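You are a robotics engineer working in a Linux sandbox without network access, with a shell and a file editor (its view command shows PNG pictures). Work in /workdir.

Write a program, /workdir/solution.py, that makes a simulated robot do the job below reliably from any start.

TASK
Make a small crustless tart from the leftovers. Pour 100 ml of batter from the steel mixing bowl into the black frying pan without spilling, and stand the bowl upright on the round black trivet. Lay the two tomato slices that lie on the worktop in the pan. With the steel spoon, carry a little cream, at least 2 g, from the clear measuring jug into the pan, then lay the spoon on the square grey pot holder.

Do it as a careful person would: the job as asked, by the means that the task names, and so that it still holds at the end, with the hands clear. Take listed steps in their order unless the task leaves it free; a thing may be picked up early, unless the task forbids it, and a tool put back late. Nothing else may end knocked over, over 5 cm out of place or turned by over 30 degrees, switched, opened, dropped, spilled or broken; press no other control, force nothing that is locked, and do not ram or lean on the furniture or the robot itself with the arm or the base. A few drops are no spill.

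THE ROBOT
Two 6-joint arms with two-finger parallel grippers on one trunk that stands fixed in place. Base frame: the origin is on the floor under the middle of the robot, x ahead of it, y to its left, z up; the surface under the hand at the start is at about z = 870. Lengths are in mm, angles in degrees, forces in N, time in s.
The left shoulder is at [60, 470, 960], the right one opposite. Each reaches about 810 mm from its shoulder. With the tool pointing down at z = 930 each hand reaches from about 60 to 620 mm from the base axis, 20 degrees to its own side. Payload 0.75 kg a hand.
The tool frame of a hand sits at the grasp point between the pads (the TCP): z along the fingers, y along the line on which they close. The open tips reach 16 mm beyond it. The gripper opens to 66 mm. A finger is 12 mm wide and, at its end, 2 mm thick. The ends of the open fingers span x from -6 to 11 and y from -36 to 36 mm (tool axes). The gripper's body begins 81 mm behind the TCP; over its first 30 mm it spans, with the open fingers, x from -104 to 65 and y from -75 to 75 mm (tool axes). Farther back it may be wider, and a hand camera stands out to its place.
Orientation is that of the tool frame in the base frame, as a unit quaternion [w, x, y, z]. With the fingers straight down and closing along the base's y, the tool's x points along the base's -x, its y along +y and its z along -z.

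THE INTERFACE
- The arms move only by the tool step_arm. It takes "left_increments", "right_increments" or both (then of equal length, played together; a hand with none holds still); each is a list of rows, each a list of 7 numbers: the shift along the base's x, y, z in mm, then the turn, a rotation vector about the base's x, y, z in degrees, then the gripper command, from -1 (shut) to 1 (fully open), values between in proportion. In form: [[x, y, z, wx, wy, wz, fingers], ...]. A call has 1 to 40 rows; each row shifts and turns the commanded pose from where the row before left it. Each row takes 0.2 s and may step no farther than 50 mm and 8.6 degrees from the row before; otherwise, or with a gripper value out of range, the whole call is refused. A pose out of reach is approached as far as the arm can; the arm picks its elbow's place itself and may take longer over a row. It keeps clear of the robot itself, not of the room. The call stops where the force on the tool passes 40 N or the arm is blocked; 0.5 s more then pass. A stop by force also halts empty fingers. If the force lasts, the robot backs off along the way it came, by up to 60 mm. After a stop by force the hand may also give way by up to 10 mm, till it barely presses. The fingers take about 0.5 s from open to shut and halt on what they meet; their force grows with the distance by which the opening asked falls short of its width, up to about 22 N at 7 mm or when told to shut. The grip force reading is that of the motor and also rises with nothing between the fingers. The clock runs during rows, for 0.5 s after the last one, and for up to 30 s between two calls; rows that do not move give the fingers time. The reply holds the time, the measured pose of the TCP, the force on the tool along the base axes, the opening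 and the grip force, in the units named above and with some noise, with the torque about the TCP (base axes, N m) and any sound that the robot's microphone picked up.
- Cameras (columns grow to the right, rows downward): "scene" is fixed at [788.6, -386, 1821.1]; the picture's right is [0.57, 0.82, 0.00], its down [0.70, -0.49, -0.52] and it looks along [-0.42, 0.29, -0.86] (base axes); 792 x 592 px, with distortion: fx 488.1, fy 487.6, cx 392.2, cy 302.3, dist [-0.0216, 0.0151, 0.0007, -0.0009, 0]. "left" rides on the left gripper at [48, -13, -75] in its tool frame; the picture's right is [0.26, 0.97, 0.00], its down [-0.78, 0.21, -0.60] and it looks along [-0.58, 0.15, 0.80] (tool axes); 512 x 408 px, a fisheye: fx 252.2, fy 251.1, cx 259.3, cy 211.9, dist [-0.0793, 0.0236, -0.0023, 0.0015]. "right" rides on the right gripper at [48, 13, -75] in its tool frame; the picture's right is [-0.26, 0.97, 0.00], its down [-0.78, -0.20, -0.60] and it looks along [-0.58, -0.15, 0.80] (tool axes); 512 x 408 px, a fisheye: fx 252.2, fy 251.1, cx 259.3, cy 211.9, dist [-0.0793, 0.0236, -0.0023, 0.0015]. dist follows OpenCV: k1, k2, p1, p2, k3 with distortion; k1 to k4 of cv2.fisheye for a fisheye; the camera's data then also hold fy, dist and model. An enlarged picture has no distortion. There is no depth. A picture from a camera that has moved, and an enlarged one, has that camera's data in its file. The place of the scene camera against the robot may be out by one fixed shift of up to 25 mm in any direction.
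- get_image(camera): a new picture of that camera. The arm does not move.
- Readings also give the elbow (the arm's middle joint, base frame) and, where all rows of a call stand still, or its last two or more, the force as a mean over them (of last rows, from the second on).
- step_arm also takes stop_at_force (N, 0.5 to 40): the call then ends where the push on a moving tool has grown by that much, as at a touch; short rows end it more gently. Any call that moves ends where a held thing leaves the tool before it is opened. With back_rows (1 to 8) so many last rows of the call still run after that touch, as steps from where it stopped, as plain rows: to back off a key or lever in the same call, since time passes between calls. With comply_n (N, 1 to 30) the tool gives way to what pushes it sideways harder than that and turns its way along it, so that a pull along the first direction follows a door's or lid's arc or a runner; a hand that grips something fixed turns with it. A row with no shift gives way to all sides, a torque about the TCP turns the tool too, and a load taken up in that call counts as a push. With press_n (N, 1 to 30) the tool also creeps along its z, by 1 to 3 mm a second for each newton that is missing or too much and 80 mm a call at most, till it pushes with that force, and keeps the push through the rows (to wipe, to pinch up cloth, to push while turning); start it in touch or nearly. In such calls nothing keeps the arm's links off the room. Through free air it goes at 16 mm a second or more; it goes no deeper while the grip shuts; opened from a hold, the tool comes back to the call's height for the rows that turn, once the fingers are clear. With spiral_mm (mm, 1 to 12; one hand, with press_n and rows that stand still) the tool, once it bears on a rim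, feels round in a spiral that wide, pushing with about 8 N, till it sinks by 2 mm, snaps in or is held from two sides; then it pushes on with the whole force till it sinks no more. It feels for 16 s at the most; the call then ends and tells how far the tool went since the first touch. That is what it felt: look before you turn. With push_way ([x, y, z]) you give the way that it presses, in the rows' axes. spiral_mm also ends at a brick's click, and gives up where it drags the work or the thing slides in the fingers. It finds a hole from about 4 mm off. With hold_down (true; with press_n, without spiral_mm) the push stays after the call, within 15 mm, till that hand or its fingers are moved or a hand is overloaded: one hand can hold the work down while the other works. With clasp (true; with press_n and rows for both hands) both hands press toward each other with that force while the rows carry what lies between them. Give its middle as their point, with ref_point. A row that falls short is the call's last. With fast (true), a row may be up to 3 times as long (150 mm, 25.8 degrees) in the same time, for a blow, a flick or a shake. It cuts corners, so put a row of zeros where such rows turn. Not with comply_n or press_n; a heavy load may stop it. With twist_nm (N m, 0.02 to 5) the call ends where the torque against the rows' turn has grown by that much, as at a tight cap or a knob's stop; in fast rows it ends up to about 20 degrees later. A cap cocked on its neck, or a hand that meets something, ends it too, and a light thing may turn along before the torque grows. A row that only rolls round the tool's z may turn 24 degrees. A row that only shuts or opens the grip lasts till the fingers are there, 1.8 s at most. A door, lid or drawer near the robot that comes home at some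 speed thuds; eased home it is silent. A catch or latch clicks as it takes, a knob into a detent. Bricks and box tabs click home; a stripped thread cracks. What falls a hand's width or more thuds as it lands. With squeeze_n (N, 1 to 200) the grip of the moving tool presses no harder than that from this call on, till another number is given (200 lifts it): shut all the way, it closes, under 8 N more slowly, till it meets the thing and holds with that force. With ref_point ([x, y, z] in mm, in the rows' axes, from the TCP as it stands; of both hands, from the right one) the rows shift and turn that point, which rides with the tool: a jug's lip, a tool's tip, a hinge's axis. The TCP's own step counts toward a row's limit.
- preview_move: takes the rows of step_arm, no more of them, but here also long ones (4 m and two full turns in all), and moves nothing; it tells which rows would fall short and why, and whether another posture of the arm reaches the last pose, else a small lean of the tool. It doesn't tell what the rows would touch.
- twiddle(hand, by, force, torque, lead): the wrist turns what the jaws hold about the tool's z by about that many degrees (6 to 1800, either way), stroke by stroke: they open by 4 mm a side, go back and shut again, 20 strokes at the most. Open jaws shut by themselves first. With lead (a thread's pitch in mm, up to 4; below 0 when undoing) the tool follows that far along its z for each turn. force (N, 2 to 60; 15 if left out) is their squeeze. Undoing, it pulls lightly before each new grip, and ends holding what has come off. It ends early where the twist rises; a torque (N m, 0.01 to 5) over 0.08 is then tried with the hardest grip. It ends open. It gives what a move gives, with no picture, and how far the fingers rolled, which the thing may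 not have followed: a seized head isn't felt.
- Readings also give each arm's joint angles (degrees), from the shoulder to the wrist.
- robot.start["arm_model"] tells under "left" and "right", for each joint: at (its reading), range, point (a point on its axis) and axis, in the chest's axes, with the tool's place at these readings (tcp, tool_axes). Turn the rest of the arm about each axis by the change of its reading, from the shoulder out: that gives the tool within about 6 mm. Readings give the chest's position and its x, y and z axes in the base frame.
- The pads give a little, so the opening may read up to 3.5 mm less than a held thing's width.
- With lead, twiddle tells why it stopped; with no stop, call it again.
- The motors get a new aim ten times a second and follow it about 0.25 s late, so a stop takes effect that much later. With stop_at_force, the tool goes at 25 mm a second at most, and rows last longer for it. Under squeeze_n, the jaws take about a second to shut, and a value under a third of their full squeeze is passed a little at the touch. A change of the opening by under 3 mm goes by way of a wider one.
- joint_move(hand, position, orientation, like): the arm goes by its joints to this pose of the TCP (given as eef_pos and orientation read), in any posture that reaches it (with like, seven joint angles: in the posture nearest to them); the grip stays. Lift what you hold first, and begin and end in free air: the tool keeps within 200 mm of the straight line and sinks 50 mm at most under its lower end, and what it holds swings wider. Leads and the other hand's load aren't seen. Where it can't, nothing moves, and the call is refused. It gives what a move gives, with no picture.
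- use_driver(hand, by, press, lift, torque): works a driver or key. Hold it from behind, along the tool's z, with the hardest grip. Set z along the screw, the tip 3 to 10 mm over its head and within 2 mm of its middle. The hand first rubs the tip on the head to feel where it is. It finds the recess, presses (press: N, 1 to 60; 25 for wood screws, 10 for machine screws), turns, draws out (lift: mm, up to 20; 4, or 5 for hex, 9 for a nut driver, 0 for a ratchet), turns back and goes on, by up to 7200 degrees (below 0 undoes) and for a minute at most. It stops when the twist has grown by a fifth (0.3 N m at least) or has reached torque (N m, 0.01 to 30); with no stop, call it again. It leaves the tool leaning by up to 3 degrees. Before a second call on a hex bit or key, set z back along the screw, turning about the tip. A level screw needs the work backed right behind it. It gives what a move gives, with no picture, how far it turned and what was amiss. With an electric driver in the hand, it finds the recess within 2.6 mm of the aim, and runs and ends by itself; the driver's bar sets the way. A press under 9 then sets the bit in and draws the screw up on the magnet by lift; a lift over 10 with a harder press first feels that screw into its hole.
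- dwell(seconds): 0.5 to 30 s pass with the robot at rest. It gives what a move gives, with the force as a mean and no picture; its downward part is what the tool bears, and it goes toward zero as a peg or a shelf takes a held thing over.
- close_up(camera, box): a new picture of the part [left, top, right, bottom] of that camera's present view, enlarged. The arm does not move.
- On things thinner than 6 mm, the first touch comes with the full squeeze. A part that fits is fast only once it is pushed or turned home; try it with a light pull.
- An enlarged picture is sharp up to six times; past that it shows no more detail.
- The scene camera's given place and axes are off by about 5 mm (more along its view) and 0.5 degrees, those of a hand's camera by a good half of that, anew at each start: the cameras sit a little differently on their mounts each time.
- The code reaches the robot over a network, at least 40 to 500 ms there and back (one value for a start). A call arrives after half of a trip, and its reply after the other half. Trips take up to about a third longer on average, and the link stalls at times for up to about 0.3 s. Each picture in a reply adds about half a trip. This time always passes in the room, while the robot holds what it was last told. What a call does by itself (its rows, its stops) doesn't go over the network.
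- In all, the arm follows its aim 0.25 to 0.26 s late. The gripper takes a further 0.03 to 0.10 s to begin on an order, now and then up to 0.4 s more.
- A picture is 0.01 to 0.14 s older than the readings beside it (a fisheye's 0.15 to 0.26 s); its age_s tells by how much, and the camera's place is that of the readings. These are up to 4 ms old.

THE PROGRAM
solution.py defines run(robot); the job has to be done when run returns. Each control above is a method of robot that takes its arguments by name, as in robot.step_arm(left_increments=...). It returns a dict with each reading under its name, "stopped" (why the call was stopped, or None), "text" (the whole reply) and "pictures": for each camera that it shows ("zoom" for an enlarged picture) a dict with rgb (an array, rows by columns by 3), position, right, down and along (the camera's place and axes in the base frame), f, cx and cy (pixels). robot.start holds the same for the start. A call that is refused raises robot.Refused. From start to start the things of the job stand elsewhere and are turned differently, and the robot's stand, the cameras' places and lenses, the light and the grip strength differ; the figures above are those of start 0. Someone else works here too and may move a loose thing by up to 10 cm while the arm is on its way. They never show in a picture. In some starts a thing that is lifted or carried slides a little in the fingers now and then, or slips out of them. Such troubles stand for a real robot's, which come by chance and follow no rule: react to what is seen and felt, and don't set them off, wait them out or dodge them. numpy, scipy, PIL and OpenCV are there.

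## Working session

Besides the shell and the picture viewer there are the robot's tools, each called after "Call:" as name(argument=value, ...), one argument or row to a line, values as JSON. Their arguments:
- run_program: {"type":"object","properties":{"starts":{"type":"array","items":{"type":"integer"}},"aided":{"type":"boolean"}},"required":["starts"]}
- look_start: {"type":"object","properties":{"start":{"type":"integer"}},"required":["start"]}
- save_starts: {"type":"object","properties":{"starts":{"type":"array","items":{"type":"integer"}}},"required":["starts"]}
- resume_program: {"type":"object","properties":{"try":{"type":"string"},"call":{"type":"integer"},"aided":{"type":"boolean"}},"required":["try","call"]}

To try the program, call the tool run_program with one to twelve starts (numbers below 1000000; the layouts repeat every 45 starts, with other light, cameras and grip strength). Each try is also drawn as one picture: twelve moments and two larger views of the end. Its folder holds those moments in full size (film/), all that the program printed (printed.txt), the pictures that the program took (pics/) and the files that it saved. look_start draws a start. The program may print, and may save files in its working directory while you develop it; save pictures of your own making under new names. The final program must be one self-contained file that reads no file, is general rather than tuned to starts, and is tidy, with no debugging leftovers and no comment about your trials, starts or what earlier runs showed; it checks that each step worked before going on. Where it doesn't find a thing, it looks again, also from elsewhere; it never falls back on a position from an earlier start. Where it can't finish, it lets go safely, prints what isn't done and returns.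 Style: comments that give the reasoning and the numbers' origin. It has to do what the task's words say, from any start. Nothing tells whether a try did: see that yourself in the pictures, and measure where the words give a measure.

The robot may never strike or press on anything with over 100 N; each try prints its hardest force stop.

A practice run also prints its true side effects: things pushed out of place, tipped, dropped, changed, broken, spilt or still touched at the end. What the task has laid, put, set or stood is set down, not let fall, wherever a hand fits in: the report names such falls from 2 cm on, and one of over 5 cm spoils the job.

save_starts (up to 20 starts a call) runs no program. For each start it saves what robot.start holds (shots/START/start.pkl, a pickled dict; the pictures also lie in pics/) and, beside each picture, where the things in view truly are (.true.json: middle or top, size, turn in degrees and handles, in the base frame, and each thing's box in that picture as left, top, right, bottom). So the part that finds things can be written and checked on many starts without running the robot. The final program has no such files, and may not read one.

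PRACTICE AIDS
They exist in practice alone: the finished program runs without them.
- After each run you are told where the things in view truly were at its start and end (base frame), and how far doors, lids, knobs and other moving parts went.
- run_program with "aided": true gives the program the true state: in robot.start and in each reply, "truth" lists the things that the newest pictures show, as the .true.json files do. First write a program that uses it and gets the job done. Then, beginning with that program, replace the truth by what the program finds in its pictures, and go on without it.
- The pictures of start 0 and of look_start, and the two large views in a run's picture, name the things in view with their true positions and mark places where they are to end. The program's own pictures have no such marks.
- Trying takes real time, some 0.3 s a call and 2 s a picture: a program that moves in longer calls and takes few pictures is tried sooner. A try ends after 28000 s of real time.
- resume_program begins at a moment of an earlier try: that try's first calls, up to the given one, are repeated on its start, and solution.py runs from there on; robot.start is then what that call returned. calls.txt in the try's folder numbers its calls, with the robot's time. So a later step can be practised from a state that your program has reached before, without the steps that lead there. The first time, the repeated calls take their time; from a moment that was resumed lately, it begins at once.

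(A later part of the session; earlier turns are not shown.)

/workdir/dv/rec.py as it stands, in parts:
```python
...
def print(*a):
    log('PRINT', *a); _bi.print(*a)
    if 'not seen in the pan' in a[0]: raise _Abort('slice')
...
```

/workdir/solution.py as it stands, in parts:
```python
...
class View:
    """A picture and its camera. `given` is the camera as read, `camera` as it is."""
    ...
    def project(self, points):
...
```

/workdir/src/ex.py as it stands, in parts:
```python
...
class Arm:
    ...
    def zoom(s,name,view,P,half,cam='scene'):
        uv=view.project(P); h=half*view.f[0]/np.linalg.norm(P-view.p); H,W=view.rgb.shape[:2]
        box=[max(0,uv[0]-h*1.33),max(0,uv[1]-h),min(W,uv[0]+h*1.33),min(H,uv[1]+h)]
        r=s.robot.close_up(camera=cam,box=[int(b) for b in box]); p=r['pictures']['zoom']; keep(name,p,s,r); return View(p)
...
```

Call:
run_program(
  starts=[273,278,280,284,287,289,292,296,299,303,308,312],
)

```text
start 273: the program ran to its end; ended at 803 s after 598 calls; force stops 0; side effects: none; picture: runs/048_start273/film.png
truly, at the start (base frame, mm): steel mixing bowl middle [454.0, -352.0, 922.0], turned 111.0 degrees; frying pan middle [678.0, -30.0, 913.0], turned 0.0 degrees; trivet middle [723.0, -285.0, 879.0], turned 3.0 degrees; tomato slice middle [387.0, -81.0, 873.0], turned 153.0 degrees; tomato slice middle [406.0, 21.0, 873.0], turned -4.0 degrees; steel spoon middle [445.0, 152.0, 881.0], turned 0.0 degrees; measuring jug middle [527.0, 264.0, 942.0], turned 174.0 degrees; pot holder middle [436.0, 458.0, 876.0], turned -19.0 degrees
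truly, at the end (base frame, mm): steel mixing bowl middle [720.0, -288.0, 940.0], turned 110.0 degrees; frying pan middle [677.0, -30.0, 913.0], turned 0.0 degrees; trivet middle [723.0, -285.0, 879.0], turned 3.0 degrees; tomato slice middle [533.0, -46.0, 878.0], turned 121.0 degrees; tomato slice middle [586.0, -76.0, 878.0], turned 27.0 degrees; steel spoon middle [405.0, 434.0, 888.0], turned 24.0 degrees; measuring jug middle [532.0, 276.0, 942.0], turned 179.0 degrees; pot holder middle [438.0, 456.0, 876.0], turned -18.0 degrees
truly, parts that move: top worktop drawer slides from 0 (shut) to 475 (open) mm: 0 at the start, 0 to 0 on the way, 0 at the end; kitchen scale tare button slides from 0 (shut) to 2 (open) mm: -0 at the start, -0 to -0 on the way, -0 at the end; second worktop drawer slides from 0 (shut) to 475 (open) mm: 0 at the start, 0 to 0 on the way, 0 at the end; right base cupboard door turns from 0 (shut) to 108 (open) degrees: 0 at the start, 0 to 0 on the way, 0 at the end; left base cupboard door turns from 0 (shut) to 108 (open) degrees: 0 at the start, 0 to 0 on the way, 0 at the end
Poured 99 ml of batter.
Trouble: the spoon has slipped in the fingers.
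Trouble: the spoon has slipped in the fingers.
The tart is made.

start 278: the program ran to its end; ended at 556 s after 389 calls; force stops 0; side effects: none; picture: runs/048_start278/film.png
truly, at the start (base frame, mm): steel mixing bowl middle [344.0, -374.0, 922.0], turned 31.0 degrees; frying pan middle [578.0, -30.0, 913.0], turned 0.0 degrees; trivet middle [651.0, -296.0, 879.0], turned 179.0 degrees; tomato slice middle [298.0, -81.0, 873.0], turned -17.0 degrees; tomato slice middle [261.0, 26.0, 873.0], turned 166.0 degrees; steel spoon middle [344.0, 146.0, 881.0], turned -1.0 degrees; measuring jug middle [440.0, 216.0, 942.0], turned -90.0 degrees; pot holder middle [406.0, 408.0, 876.0], turned 97.0 degrees
truly, at the end (base frame, mm): steel mixing bowl middle [649.0, -299.0, 940.0], turned 27.0 degrees; frying pan middle [578.0, -30.0, 913.0], turned 0.0 degrees; trivet middle [651.0, -296.0, 879.0], turned 179.0 degrees; tomato slice middle [437.0, -28.0, 878.0], turned -44.0 degrees; tomato slice middle [490.0, -83.0, 878.0], turned 159.0 degrees; steel spoon middle [392.0, 417.0, 888.0], turned -37.0 degrees; measuring jug middle [436.0, 215.0, 942.0], turned -96.0 degrees; pot holder middle [407.0, 408.0, 876.0], turned 97.0 degrees
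truly, parts that move: top worktop drawer slides from 0 (shut) to 475 (open) mm: 0 at the start, 0 to 0 on the way, 0 at the end; kitchen scale tare button slides from 0 (shut) to 2 (open) mm: -0 at the start, -0 to -0 on the way, -0 at the end; second worktop drawer slides from 0 (shut) to 475 (open) mm: 0 at the start, 0 to 0 on the way, 0 at the end; right base cupboard door turns from 0 (shut) to 108 (open) degrees: 0 at the start, 0 to 0 on the way, 0 at the end; left base cupboard door turns from 0 (shut) to 108 (open) degrees: 0 at the start, 0 to 0 on the way, 0 at the end
Poured 99 ml of batter.
The tart is made.

start 280: the program ran to its end; ended at 579 s after 401 calls; force stops 0; side effects: none; picture: runs/048_start280/film.png
truly, at the start (base frame, mm): steel mixing bowl middle [332.0, -342.0, 922.0], turned -96.0 degrees; frying pan middle [578.0, -30.0, 913.0], turned 0.0 degrees; trivet middle [600.0, -290.0, 879.0], turned -90.0 degrees; tomato slice middle [289.0, -148.0, 873.0], turned 153.0 degrees; tomato slice middle [304.0, -79.0, 873.0], turned -167.0 degrees; steel spoon middle [344.0, 146.0, 881.0], turned -1.0 degrees; measuring jug middle [440.0, 216.0, 942.0], turned -90.0 degrees; pot holder middle [362.0, 475.0, 876.0], turned -171.0 degrees
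truly, at the end (base frame, mm): steel mixing bowl middle [600.0, -287.0, 940.0], turned -101.0 degrees; frying pan middle [578.0, -30.0, 913.0], turned 0.0 degrees; trivet middle [600.0, -290.0, 879.0], turned -90.0 degrees; tomato slice middle [436.0, -26.0, 878.0], turned 130.0 degrees; tomato slice middle [487.0, -80.0, 878.0], turned -147.0 degrees; steel spoon middle [337.0, 468.0, 887.0], turned 53.0 degrees; measuring jug middle [434.0, 215.0, 942.0], turned -94.0 degrees; pot holder middle [357.0, 476.0, 876.0], turned -171.0 degrees
truly, parts that move: top worktop drawer slides from 0 (shut) to 475 (open) mm: 0 at the start, 0 to 0 on the way, 0 at the end; kitchen scale tare button slides from 0 (shut) to 2 (open) mm: -0 at the start, -0 to -0 on the way, -0 at the end; second worktop drawer slides from 0 (shut) to 475 (open) mm: 0 at the start, 0 to 0 on the way, 0 at the end; right base cupboard door turns from 0 (shut) to 108 (open) degrees: 0 at the start, 0 to 0 on the way, 0 at the end; left base cupboard door turns from 0 (shut) to 108 (open) degrees: 0 at the start, 0 to 0 on the way, 0 at the end
Poured 101 ml of batter.
The tart is made.

start 284: the program ran to its end; ended at 556 s after 415 calls; force stops 0; side effects: none; picture: runs/048_start284/film.png
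truly, at the start (base frame, mm): steel mixing bowl middle [325.0, -324.0, 922.0], turned -94.0 degrees; frying pan middle [578.0, 20.0, 913.0], turned 0.0 degrees; trivet middle [600.0, -240.0, 879.0], turned -90.0 degrees; tomato slice middle [294.0, -102.0, 873.0], turned -10.0 degrees; tomato slice middle [277.0, -8.0, 873.0], turned -165.0 degrees; steel spoon middle [345.0, 202.0, 881.0], turned 0.0 degrees; measuring jug middle [416.0, 314.0, 942.0], turned 177.0 degrees; pot holder middle [385.0, 529.0, 876.0], turned -164.0 degrees
truly, at the end (base frame, mm): steel mixing bowl middle [602.0, -236.0, 940.0], turned -99.0 degrees; frying pan middle [578.0, 20.0, 913.0], turned 0.0 degrees; trivet middle [600.0, -240.0, 879.0], turned -90.0 degrees; tomato slice middle [439.0, 20.0, 878.0], turned -33.0 degrees; tomato slice middle [495.0, -30.0, 878.0], turned -167.0 degrees; steel spoon middle [376.0, 519.0, 888.0], turned 65.0 degrees; measuring jug middle [419.0, 318.0, 942.0], turned 179.0 degrees; pot holder middle [385.0, 527.0, 876.0], turned -164.0 degrees
truly, parts that move: top worktop drawer slides from 0 (shut) to 475 (open) mm: 0 at the start, 0 to 0 on the way, 0 at the end; kitchen scale tare button slides from 0 (shut) to 2 (open) mm: -0 at the start, -0 to -0 on the way, -0 at the end; second worktop drawer slides from 0 (shut) to 475 (open) mm: 0 at the start, 0 to 0 on the way, 0 at the end; right base cupboard door turns from 0 (shut) to 108 (open) degrees: 0 at the start, 0 to 0 on the way, 0 at the end; left base cupboard door turns from 0 (shut) to 108 (open) degrees: 0 at the start, 0 to 0 on the way, 0 at the end
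Poured 102 ml of batter.
The tart is made.

start 287: the program ran to its end; ended at 559 s after 400 calls; force stops 0; side effects: none; picture: runs/048_start287/film.png
truly, at the start (base frame, mm): steel mixing bowl middle [387.0, -380.0, 922.0], turned 71.0 degrees; frying pan middle [628.0, -30.0, 913.0], turned 0.0 degrees; trivet middle [650.0, -290.0, 879.0], turned -90.0 degrees; tomato slice middle [356.0, -47.0, 873.0], turned 20.0 degrees; tomato slice middle [310.0, 55.0, 873.0], turned 159.0 degrees; steel spoon middle [394.0, 146.0, 881.0], turned -1.0 degrees; measuring jug middle [490.0, 216.0, 942.0], turned -90.0 degrees; pot holder middle [415.0, 506.0, 876.0], turned 165.0 degrees
truly, at the end (base frame, mm): steel mixing bowl middle [653.0, -291.0, 940.0], turned 72.0 degrees; frying pan middle [628.0, -30.0, 913.0], turned 0.0 degrees; trivet middle [650.0, -290.0, 879.0], turned -90.0 degrees; tomato slice middle [488.0, -25.0, 878.0], turned 24.0 degrees; tomato slice middle [539.0, -83.0, 878.0], turned 152.0 degrees; steel spoon middle [391.0, 506.0, 888.0], turned 27.0 degrees; measuring jug middle [483.0, 212.0, 942.0], turned -97.0 degrees; pot holder middle [407.0, 506.0, 876.0], turned 165.0 degrees
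truly, parts that move: top worktop drawer slides from 0 (shut) to 475 (open) mm: 0 at the start, 0 to 0 on the way, 0 at the end; kitchen scale tare button slides from 0 (shut) to 2 (open) mm: -0 at the start, -0 to -0 on the way, -0 at the end; second worktop drawer slides from 0 (shut) to 475 (open) mm: 0 at the start, 0 to 0 on the way, 0 at the end; right base cupboard door turns from 0 (shut) to 108 (open) degrees: 0 at the start, 0 to 0 on the way, 0 at the end; left base cupboard door turns from 0 (shut) to 108 (open) degrees: 0 at the start, 0 to 0 on the way, 0 at the end
Poured 103 ml of batter.
The tart is made.

start 289: the program ran to its end; ended at 674 s after 434 calls; force stops 1, the hardest at 40 N; side effects: none; picture: runs/048_start289/film.png
truly, at the start (base frame, mm): steel mixing bowl middle [468.0, -389.0, 922.0], turned -92.0 degrees; frying pan middle [678.0, -30.0, 913.0], turned 0.0 degrees; trivet middle [700.0, -290.0, 879.0], turned -90.0 degrees; tomato slice middle [391.0, -218.0, 873.0], turned -24.0 degrees; tomato slice middle [376.0, -91.0, 873.0], turned 27.0 degrees; steel spoon middle [444.0, 146.0, 881.0], turned -1.0 degrees; measuring jug middle [540.0, 216.0, 942.0], turned -90.0 degrees; pot holder middle [485.0, 415.0, 876.0], turned 171.0 degrees
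truly, at the end (base frame, mm): steel mixing bowl middle [698.0, -293.0, 940.0], turned -89.0 degrees; frying pan middle [677.0, -31.0, 913.0], turned 0.0 degrees; tomato slice middle [533.0, -48.0, 878.0], turned -40.0 degrees; tomato slice middle [587.0, -78.0, 878.0], turned 14.0 degrees; steel spoon middle [459.0, 407.0, 887.0], turned 32.0 degrees; measuring jug middle [537.0, 216.0, 942.0], turned -92.0 degrees; pot holder middle [487.0, 412.0, 876.0], turned 171.0 degrees
truly, parts that move: top worktop drawer slides from 0 (shut) to 475 (open) mm: 0 at the start, 0 to 0 on the way, 0 at the end; kitchen scale tare button slides from 0 (shut) to 2 (open) mm: -0 at the start, -0 to -0 on the way, -0 at the end; second worktop drawer slides from 0 (shut) to 475 (open) mm: 0 at the start, 0 to 0 on the way, 0 at the end; right base cupboard door turns from 0 (shut) to 108 (open) degrees: 0 at the start, 0 to 0 on the way, 0 at the end; left base cupboard door turns from 0 (shut) to 108 (open) degrees: 0 at the start, 0 to 0 on the way, 0 at the end
Poured 101 ml of batter.
Trouble: the right arm was stopped in row 1 (right hand): the force on the tool passed its limit at 40 N (the readings are from after the stop); the commanded pose is now the measured one.
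The tart is made.

start 292: the program ran to its end; ended at 532 s after 389 calls; force stops 0; side effects: none; picture: runs/048_start292/film.png
truly, at the start (base frame, mm): steel mixing bowl middle [362.0, -377.0, 922.0], turned -78.0 degrees; frying pan middle [578.0, -30.0, 913.0], turned 0.0 degrees; trivet middle [600.0, -290.0, 879.0], turned -90.0 degrees; tomato slice middle [292.0, -147.0, 873.0], turned -72.0 degrees; tomato slice middle [284.0, 67.0, 873.0], turned -37.0 degrees; steel spoon middle [344.0, 146.0, 881.0], turned -1.0 degrees; measuring jug middle [440.0, 216.0, 942.0], turned -90.0 degrees; pot holder middle [354.0, 422.0, 876.0], turned 13.0 degrees
truly, at the end (base frame, mm): steel mixing bowl middle [602.0, -291.0, 940.0], turned -72.0 degrees; frying pan middle [578.0, -30.0, 913.0], turned 0.0 degrees; trivet middle [600.0, -290.0, 879.0], turned -90.0 degrees; tomato slice middle [437.0, -29.0, 878.0], turned -101.0 degrees; tomato slice middle [488.0, -81.0, 878.0], turned -43.0 degrees; steel spoon middle [342.0, 391.0, 889.0], turned 54.0 degrees; measuring jug middle [435.0, 216.0, 942.0], turned -93.0 degrees; pot holder middle [350.0, 424.0, 876.0], turned 13.0 degrees
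truly, parts that move: top worktop drawer slides from 0 (shut) to 475 (open) mm: 0 at the start, 0 to 0 on the way, 0 at the end; kitchen scale tare button slides from 0 (shut) to 2 (open) mm: -0 at the start, -0 to -0 on the way, -0 at the end; second worktop drawer slides from 0 (shut) to 475 (open) mm: 0 at the start, 0 to 0 on the way, 0 at the end; right base cupboard door turns from 0 (shut) to 108 (open) degrees: 0 at the start, 0 to 0 on the way, 0 at the end; left base cupboard door turns from 0 (shut) to 108 (open) degrees: 0 at the start, 0 to 0 on the way, 0 at the end
Poured 102 ml of batter.
The tart is made.

start 296: the program ran to its end; ended at 840 s after 616 calls; force stops 0; side effects: none; picture: runs/048_start296/film.png
truly, at the start (base frame, mm): steel mixing bowl middle [350.0, -335.0, 922.0], turned -91.0 degrees; frying pan middle [578.0, -30.0, 913.0], turned 0.0 degrees; trivet middle [589.0, -286.0, 879.0], turned -5.0 degrees; tomato slice middle [266.0, -140.0, 873.0], turned 130.0 degrees; tomato slice middle [262.0, 80.0, 873.0], turned -111.0 degrees; steel spoon middle [344.0, 146.0, 881.0], turned -1.0 degrees; measuring jug middle [440.0, 216.0, 942.0], turned -90.0 degrees; pot holder middle [375.0, 440.0, 876.0], turned -84.0 degrees
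truly, at the end (base frame, mm): steel mixing bowl middle [590.0, -282.0, 940.0], turned -93.0 degrees; frying pan middle [578.0, -30.0, 913.0], turned 0.0 degrees; trivet middle [589.0, -286.0, 879.0], turned -5.0 degrees; tomato slice middle [437.0, -28.0, 878.0], turned 103.0 degrees; tomato slice middle [490.0, -80.0, 878.0], turned -121.0 degrees; steel spoon middle [340.0, 418.0, 887.0], turned 51.0 degrees; measuring jug middle [435.0, 223.0, 942.0], turned -95.0 degrees; pot holder middle [378.0, 438.0, 876.0], turned -84.0 degrees
truly, parts that move: top worktop drawer slides from 0 (shut) to 475 (open) mm: 0 at the start, 0 to 0 on the way, 0 at the end; kitchen scale tare button slides from 0 (shut) to 2 (open) mm: -0 at the start, -0 to -0 on the way, -0 at the end; second worktop drawer slides from 0 (shut) to 475 (open) mm: 0 at the start, 0 to 0 on the way, 0 at the end; right base cupboard door turns from 0 (shut) to 108 (open) degrees: 0 at the start, 0 to 0 on the way, 0 at the end; egg box lid turns from 0 (shut) to 150 (open) degrees: -0 at the start, -0 to -0 on the way, -0 at the end; left base cupboard door turns from 0 (shut) to 108 (open) degrees: 0 at the start, 0 to 0 on the way, 0 at the end
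Poured 104 ml of batter.
Trouble: the spoon has slipped in the fingers.
Trouble: the spoon came out of the jug empty.
Trouble: the jug has slid toward the fingertips.
The tart is made.

start 299: the program ran to its end; ended at 557 s after 375 calls; force stops 0; side effects: none; picture: runs/048_start299/film.png
truly, at the start (base frame, mm): steel mixing bowl middle [341.0, -353.0, 922.0], turned -88.0 degrees; frying pan middle [578.0, -30.0, 913.0], turned 0.0 degrees; trivet middle [600.0, -290.0, 879.0], turned -90.0 degrees; tomato slice middle [296.0, -138.0, 873.0], turned 179.0 degrees; tomato slice middle [264.0, 2.0, 873.0], turned 151.0 degrees; steel spoon middle [344.0, 146.0, 881.0], turned -1.0 degrees; measuring jug middle [440.0, 216.0, 942.0], turned -90.0 degrees; pot holder middle [381.0, 418.0, 876.0], turned 167.0 degrees
truly, at the end (base frame, mm): steel mixing bowl middle [601.0, -288.0, 940.0], turned -91.0 degrees; frying pan middle [578.0, -31.0, 913.0], turned 0.0 degrees; trivet middle [600.0, -290.0, 879.0], turned -90.0 degrees; tomato slice middle [436.0, -28.0, 878.0], turned 156.0 degrees; tomato slice middle [489.0, -83.0, 878.0], turned 143.0 degrees; steel spoon middle [363.0, 420.0, 888.0], turned 29.0 degrees; measuring jug middle [435.0, 215.0, 942.0], turned -95.0 degrees; pot holder middle [382.0, 418.0, 876.0], turned 167.0 degrees
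truly, parts that move: top worktop drawer slides from 0 (shut) to 475 (open) mm: 0 at the start, 0 to 0 on the way, 0 at the end; kitchen scale tare button slides from 0 (shut) to 2 (open) mm: -0 at the start, -0 to -0 on the way, -0 at the end; second worktop drawer slides from 0 (shut) to 475 (open) mm: 0 at the start, 0 to 0 on the way, 0 at the end; right base cupboard door turns from 0 (shut) to 108 (open) degrees: 0 at the start, 0 to 0 on the way, 0 at the end; left base cupboard door turns from 0 (shut) to 108 (open) degrees: 0 at the start, 0 to 0 on the way, 0 at the end
Poured 104 ml of batter.
The tart is made.

start 303: the program ran to its end; ended at 1041 s after 654 calls; force stops 0; side effects: none; picture: runs/048_start303/film.png
truly, at the start (base frame, mm): steel mixing bowl middle [366.0, -318.0, 922.0], turned 94.0 degrees; frying pan middle [578.0, -30.0, 913.0], turned 0.0 degrees; trivet middle [600.0, -290.0, 879.0], turned -90.0 degrees; tomato slice middle [290.0, -140.0, 873.0], turned 172.0 degrees; tomato slice middle [288.0, -22.0, 873.0], turned -169.0 degrees; steel spoon middle [344.0, 146.0, 881.0], turned -1.0 degrees; measuring jug middle [440.0, 216.0, 942.0], turned -90.0 degrees; pot holder middle [388.0, 448.0, 876.0], turned -16.0 degrees
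truly, at the end (base frame, mm): steel mixing bowl middle [597.0, -289.0, 940.0], turned 91.0 degrees; frying pan middle [577.0, -30.0, 913.0], turned 0.0 degrees; trivet middle [600.0, -290.0, 879.0], turned -90.0 degrees; tomato slice middle [438.0, -27.0, 878.0], turned 148.0 degrees; tomato slice middle [490.0, -83.0, 878.0], turned -142.0 degrees; steel spoon middle [358.0, 421.0, 888.0], turned 25.0 degrees; measuring jug middle [439.0, 220.0, 942.0], turned -99.0 degrees; pot holder middle [386.0, 444.0, 876.0], turned -15.0 degrees
truly, parts that move: top worktop drawer slides from 0 (shut) to 475 (open) mm: 0 at the start, 0 to 0 on the way, 0 at the end; kitchen scale tare button slides from 0 (shut) to 2 (open) mm: -0 at the start, -0 to -0 on the way, -0 at the end; second worktop drawer slides from 0 (shut) to 475 (open) mm: 0 at the start, 0 to 0 on the way, 0 at the end; right base cupboard door turns from 0 (shut) to 108 (open) degrees: 0 at the start, 0 to 0 on the way, 0 at the end; left base cupboard door turns from 0 (shut) to 108 (open) degrees: 0 at the start, 0 to 0 on the way, 0 at the end
Poured 102 ml of batter.
Trouble: the spoon has slipped in the fingers.
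Trouble: the spoon has slipped in the fingers.
Trouble: the jug has slid toward the fingertips.
The tart is made.

start 308: the program ran to its end; ended at 671 s after 417 calls; force stops 0; side effects: none; picture: runs/048_start308/film.png
truly, at the start (base frame, mm): steel mixing bowl middle [480.0, -310.0, 922.0], turned -90.0 degrees; frying pan middle [678.0, -30.0, 913.0], turned 0.0 degrees; trivet middle [700.0, -290.0, 879.0], turned -90.0 degrees; tomato slice middle [412.0, -147.0, 873.0], turned -85.0 degrees; tomato slice middle [363.0, -4.0, 873.0], turned -126.0 degrees; steel spoon middle [444.0, 146.0, 881.0], turned -1.0 degrees; measuring jug middle [540.0, 216.0, 942.0], turned -90.0 degrees; pot holder middle [409.0, 445.0, 876.0], turned 178.0 degrees
truly, at the end (base frame, mm): steel mixing bowl middle [702.0, -291.0, 940.0], turned -95.0 degrees; frying pan middle [677.0, -30.0, 913.0], turned 0.0 degrees; trivet middle [700.0, -290.0, 879.0], turned -90.0 degrees; tomato slice middle [532.0, -47.0, 878.0], turned -105.0 degrees; tomato slice middle [586.0, -76.0, 878.0], turned -133.0 degrees; steel spoon middle [388.0, 438.0, 888.0], turned 39.0 degrees; measuring jug middle [535.0, 213.0, 942.0], turned -94.0 degrees; pot holder middle [410.0, 440.0, 876.0], turned 179.0 degrees
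truly, parts that move: top worktop drawer slides from 0 (shut) to 475 (open) mm: 0 at the start, 0 to 0 on the way, 0 at the end; kitchen scale tare button slides from 0 (shut) to 2 (open) mm: -0 at the start, -0 to -0 on the way, -0 at the end; second worktop drawer slides from 0 (shut) to 475 (open) mm: 0 at the start, 0 to 0 on the way, 0 at the end; right base cupboard door turns from 0 (shut) to 108 (open) degrees: 0 at the start, 0 to 0 on the way, 0 at the end; left base cupboard door turns from 0 (shut) to 108 (open) degrees: 0 at the start, 0 to 0 on the way, 0 at the end
Poured 99 ml of batter.
Trouble: an opening of 57.8 mm is no hold on the tomato slice.
The tart is made.

start 312: the program ran to its end; ended at 526 s after 383 calls; force stops 0; side effects: none; picture: runs/048_start312/film.png
truly, at the start (base frame, mm): steel mixing bowl middle [412.0, -338.0, 922.0], turned -12.0 degrees; frying pan middle [628.0, -30.0, 913.0], turned 0.0 degrees; trivet middle [650.0, -290.0, 879.0], turned -90.0 degrees; tomato slice middle [338.0, -46.0, 873.0], turned 37.0 degrees; tomato slice middle [319.0, 43.0, 873.0], turned -88.0 degrees; steel spoon middle [394.0, 146.0, 881.0], turned -1.0 degrees; measuring jug middle [490.0, 216.0, 942.0], turned -90.0 degrees; pot holder middle [413.0, 426.0, 876.0], turned 116.0 degrees
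truly, at the end (base frame, mm): steel mixing bowl middle [653.0, -290.0, 940.0], turned -15.0 degrees; frying pan middle [628.0, -30.0, 913.0], turned 0.0 degrees; tomato slice middle [488.0, -26.0, 878.0], turned 8.0 degrees; tomato slice middle [538.0, -82.0, 878.0], turned -94.0 degrees; steel spoon middle [407.0, 407.0, 887.0], turned 72.0 degrees; measuring jug middle [487.0, 214.0, 942.0], turned -96.0 degrees; pot holder middle [414.0, 426.0, 876.0], turned 117.0 degrees
truly, parts that move: top worktop drawer slides from 0 (shut) to 475 (open) mm: 0 at the start, 0 to 0 on the way, 0 at the end; kitchen scale tare button slides from 0 (shut) to 2 (open) mm: -0 at the start, -0 to -0 on the way, -0 at the end; second worktop drawer slides from 0 (shut) to 475 (open) mm: 0 at the start, 0 to 0 on the way, 0 at the end; right base cupboard door turns from 0 (shut) to 108 (open) degrees: 0 at the start, 0 to 0 on the way, 0 at the end; left base cupboard door turns from 0 (shut) to 108 (open) degrees: 0 at the start, 0 to 0 on the way, 0 at the end
Poured 101 ml of batter.
The tart is made.
```

```bash
cd /workdir; ls runs/048_start296/pics | grep -c png; ls runs/048_start296/pics | grep zoom; ls runs/048_start296/film; cat > t50.py <<'E'
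import cv2,glob,numpy as np
T=[];Ends=[]
for d in sorted(glob.glob('runs/048_start*')):
    Z=sorted(glob.glob(d+'/pics/*zoom.png'),key=lambda f:int(f.split('/')[-1].split('_')[0]))
    for k,f in enumerate(Z):
        if k%2:
            im=cv2.imread(f); h,w=im.shape[:2]; s=min(h,w)//4; im=cv2.resize(im[h//2-s:h//2+s,w//2-s:w//2+s],(200,200),interpolation=cv2.INTER_AREA)
            cv2.putText(im,f'{d[-3:]}/{k//2+1}',(3,16),0,.55,(0,255,0),2); T.append(im)
    im=cv2.imread(d+'/film.png')[600:,:640]; im=cv2.resize(im,(512,320),interpolation=cv2.INTER_AREA); cv2.putText(im,d[-3:],(3,16),0,.55,(0,255,0),2); Ends.append(im)
print(len(T))
while len(T)%7: T.append(0*T[0])
if T: cv2.imwrite('/tmp/cream.png',np.vstack([np.hstack(T[i:i+7]) for i in range(0,len(T),7)]))
cv2.imwrite('/tmp/ends.png',np.vstack([np.hstack(Ends[i:i+3]) for i in range(0,12,3)]))
E
python t50.py
```

```text
123
430_zoom.json
430_zoom.png
435_zoom.json
435_zoom.png
443_zoom.json
443_zoom.png
448_zoom.json
448_zoom.png
456_zoom.json
456_zoom.png
460_zoom.json
460_zoom.png
577_zoom.json
577_zoom.png
582_zoom.json
582_zoom.png
00_0s.png
01_81s.png
02_162s.png
03_268s.png
04_343s.png
05_440s.png
06_525s.png
07_626s.png
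08_689s.png
09_766s.png
10_817s.png
11_840s.png
27
```

View /tmp/ends.png

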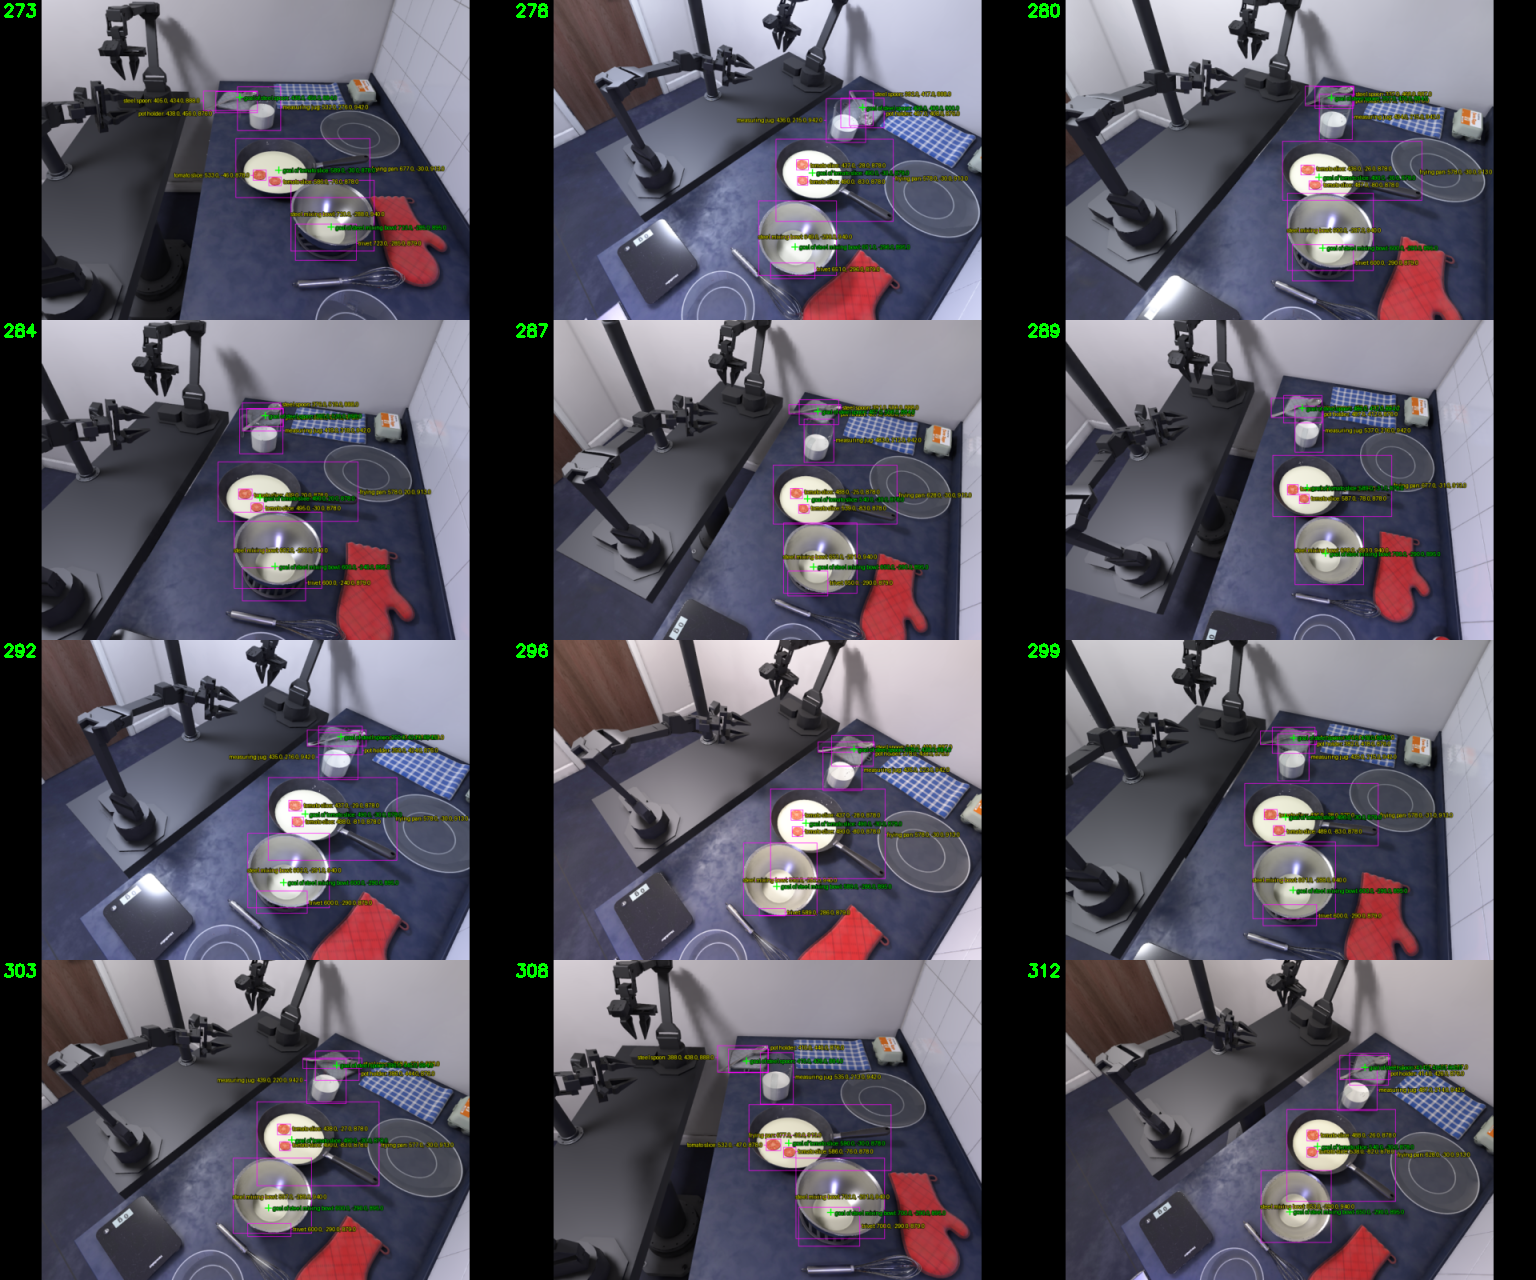

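View /tmp/cream.png

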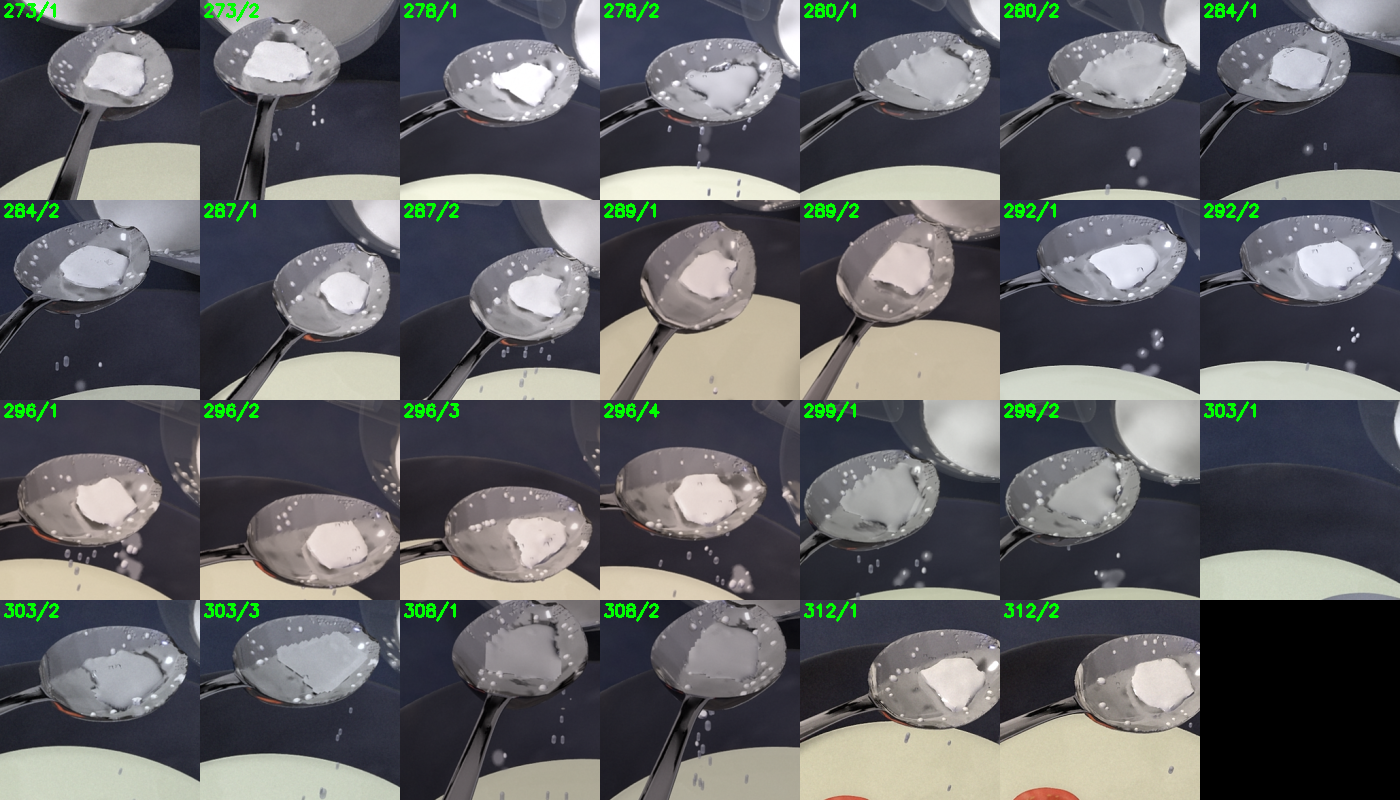

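```bash
cd /workdir; cmp solution.py old/solution_048.py && echo same; grep -n "open(\|pickle\|truth\|_Abort" solution.py; cat > t51.py <<'E'
import cv2,glob,json,numpy as np
from solution import View
H={273:(438,456),278:(407,408),280:(357,476),284:(385,527),287:(407,506),289:(487,412),292:(350,424),296:(378,438),299:(382,418),303:(386,444),308:(410,440),312:(414,426)}
num=lambda f:int(f.split('/')[-1].split('_')[0]); T=[]
for s,p in H.items():
    f=sorted(glob.glob(f'runs/048_start{s}/pics/*scene.png'),key=num)[-1]; im=cv2.imread(f); c=json.load(open(f[:-3]+'json')); c['rgb']=im[...,::-1].copy()
    u=View(c).project(np.array([*p,880.])); t=cv2.resize(cv2.getRectSubPix(im,(130,100),tuple(map(float,u))),(364,280),interpolation=cv2.INTER_CUBIC); cv2.putText(t,str(s),(3,16),0,.55,(0,255,0),2); T.append(t)
for f in sorted(glob.glob('runs/048_start303/pics/*zoom.png'),key=num)[:4]:
    t=cv2.resize(cv2.imread(f),(364,280),interpolation=cv2.INTER_AREA); cv2.putText(t,'303 call '+str(num(f)),(3,16),0,.55,(0,255,0),2); T.append(t)
cv2.imwrite('/tmp/b.png',np.vstack([np.hstack(T[i:i+4]) for i in range(0,16,4)]))
E
python t51.py
```

```text
same
```

View /tmp/b.png

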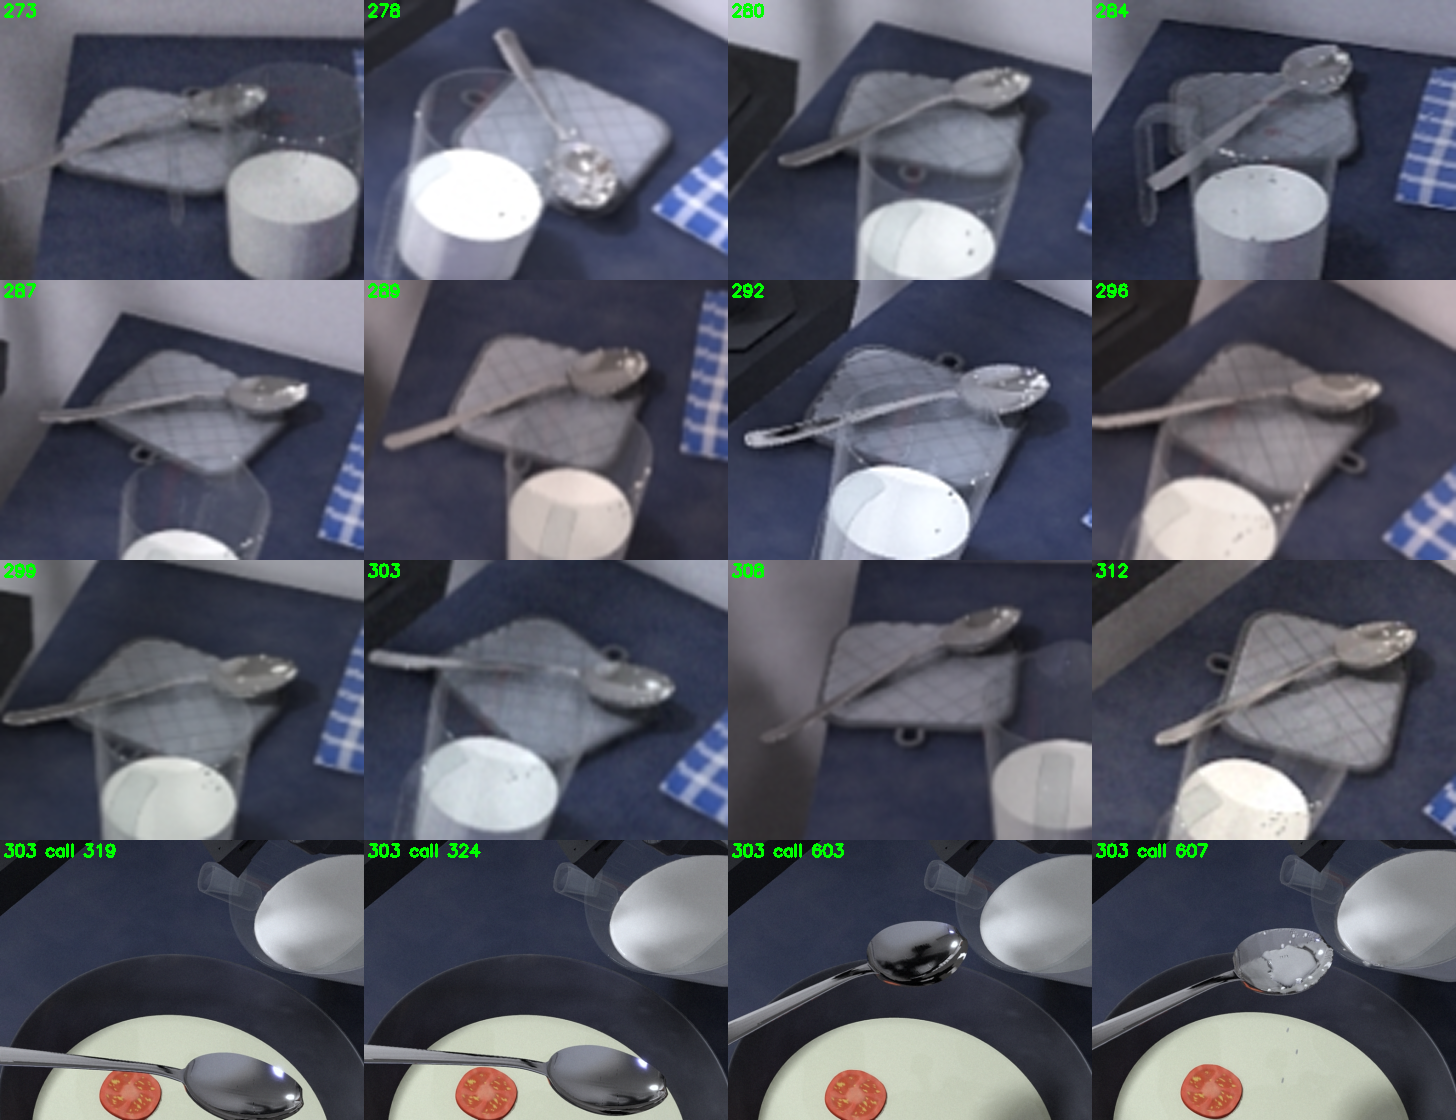

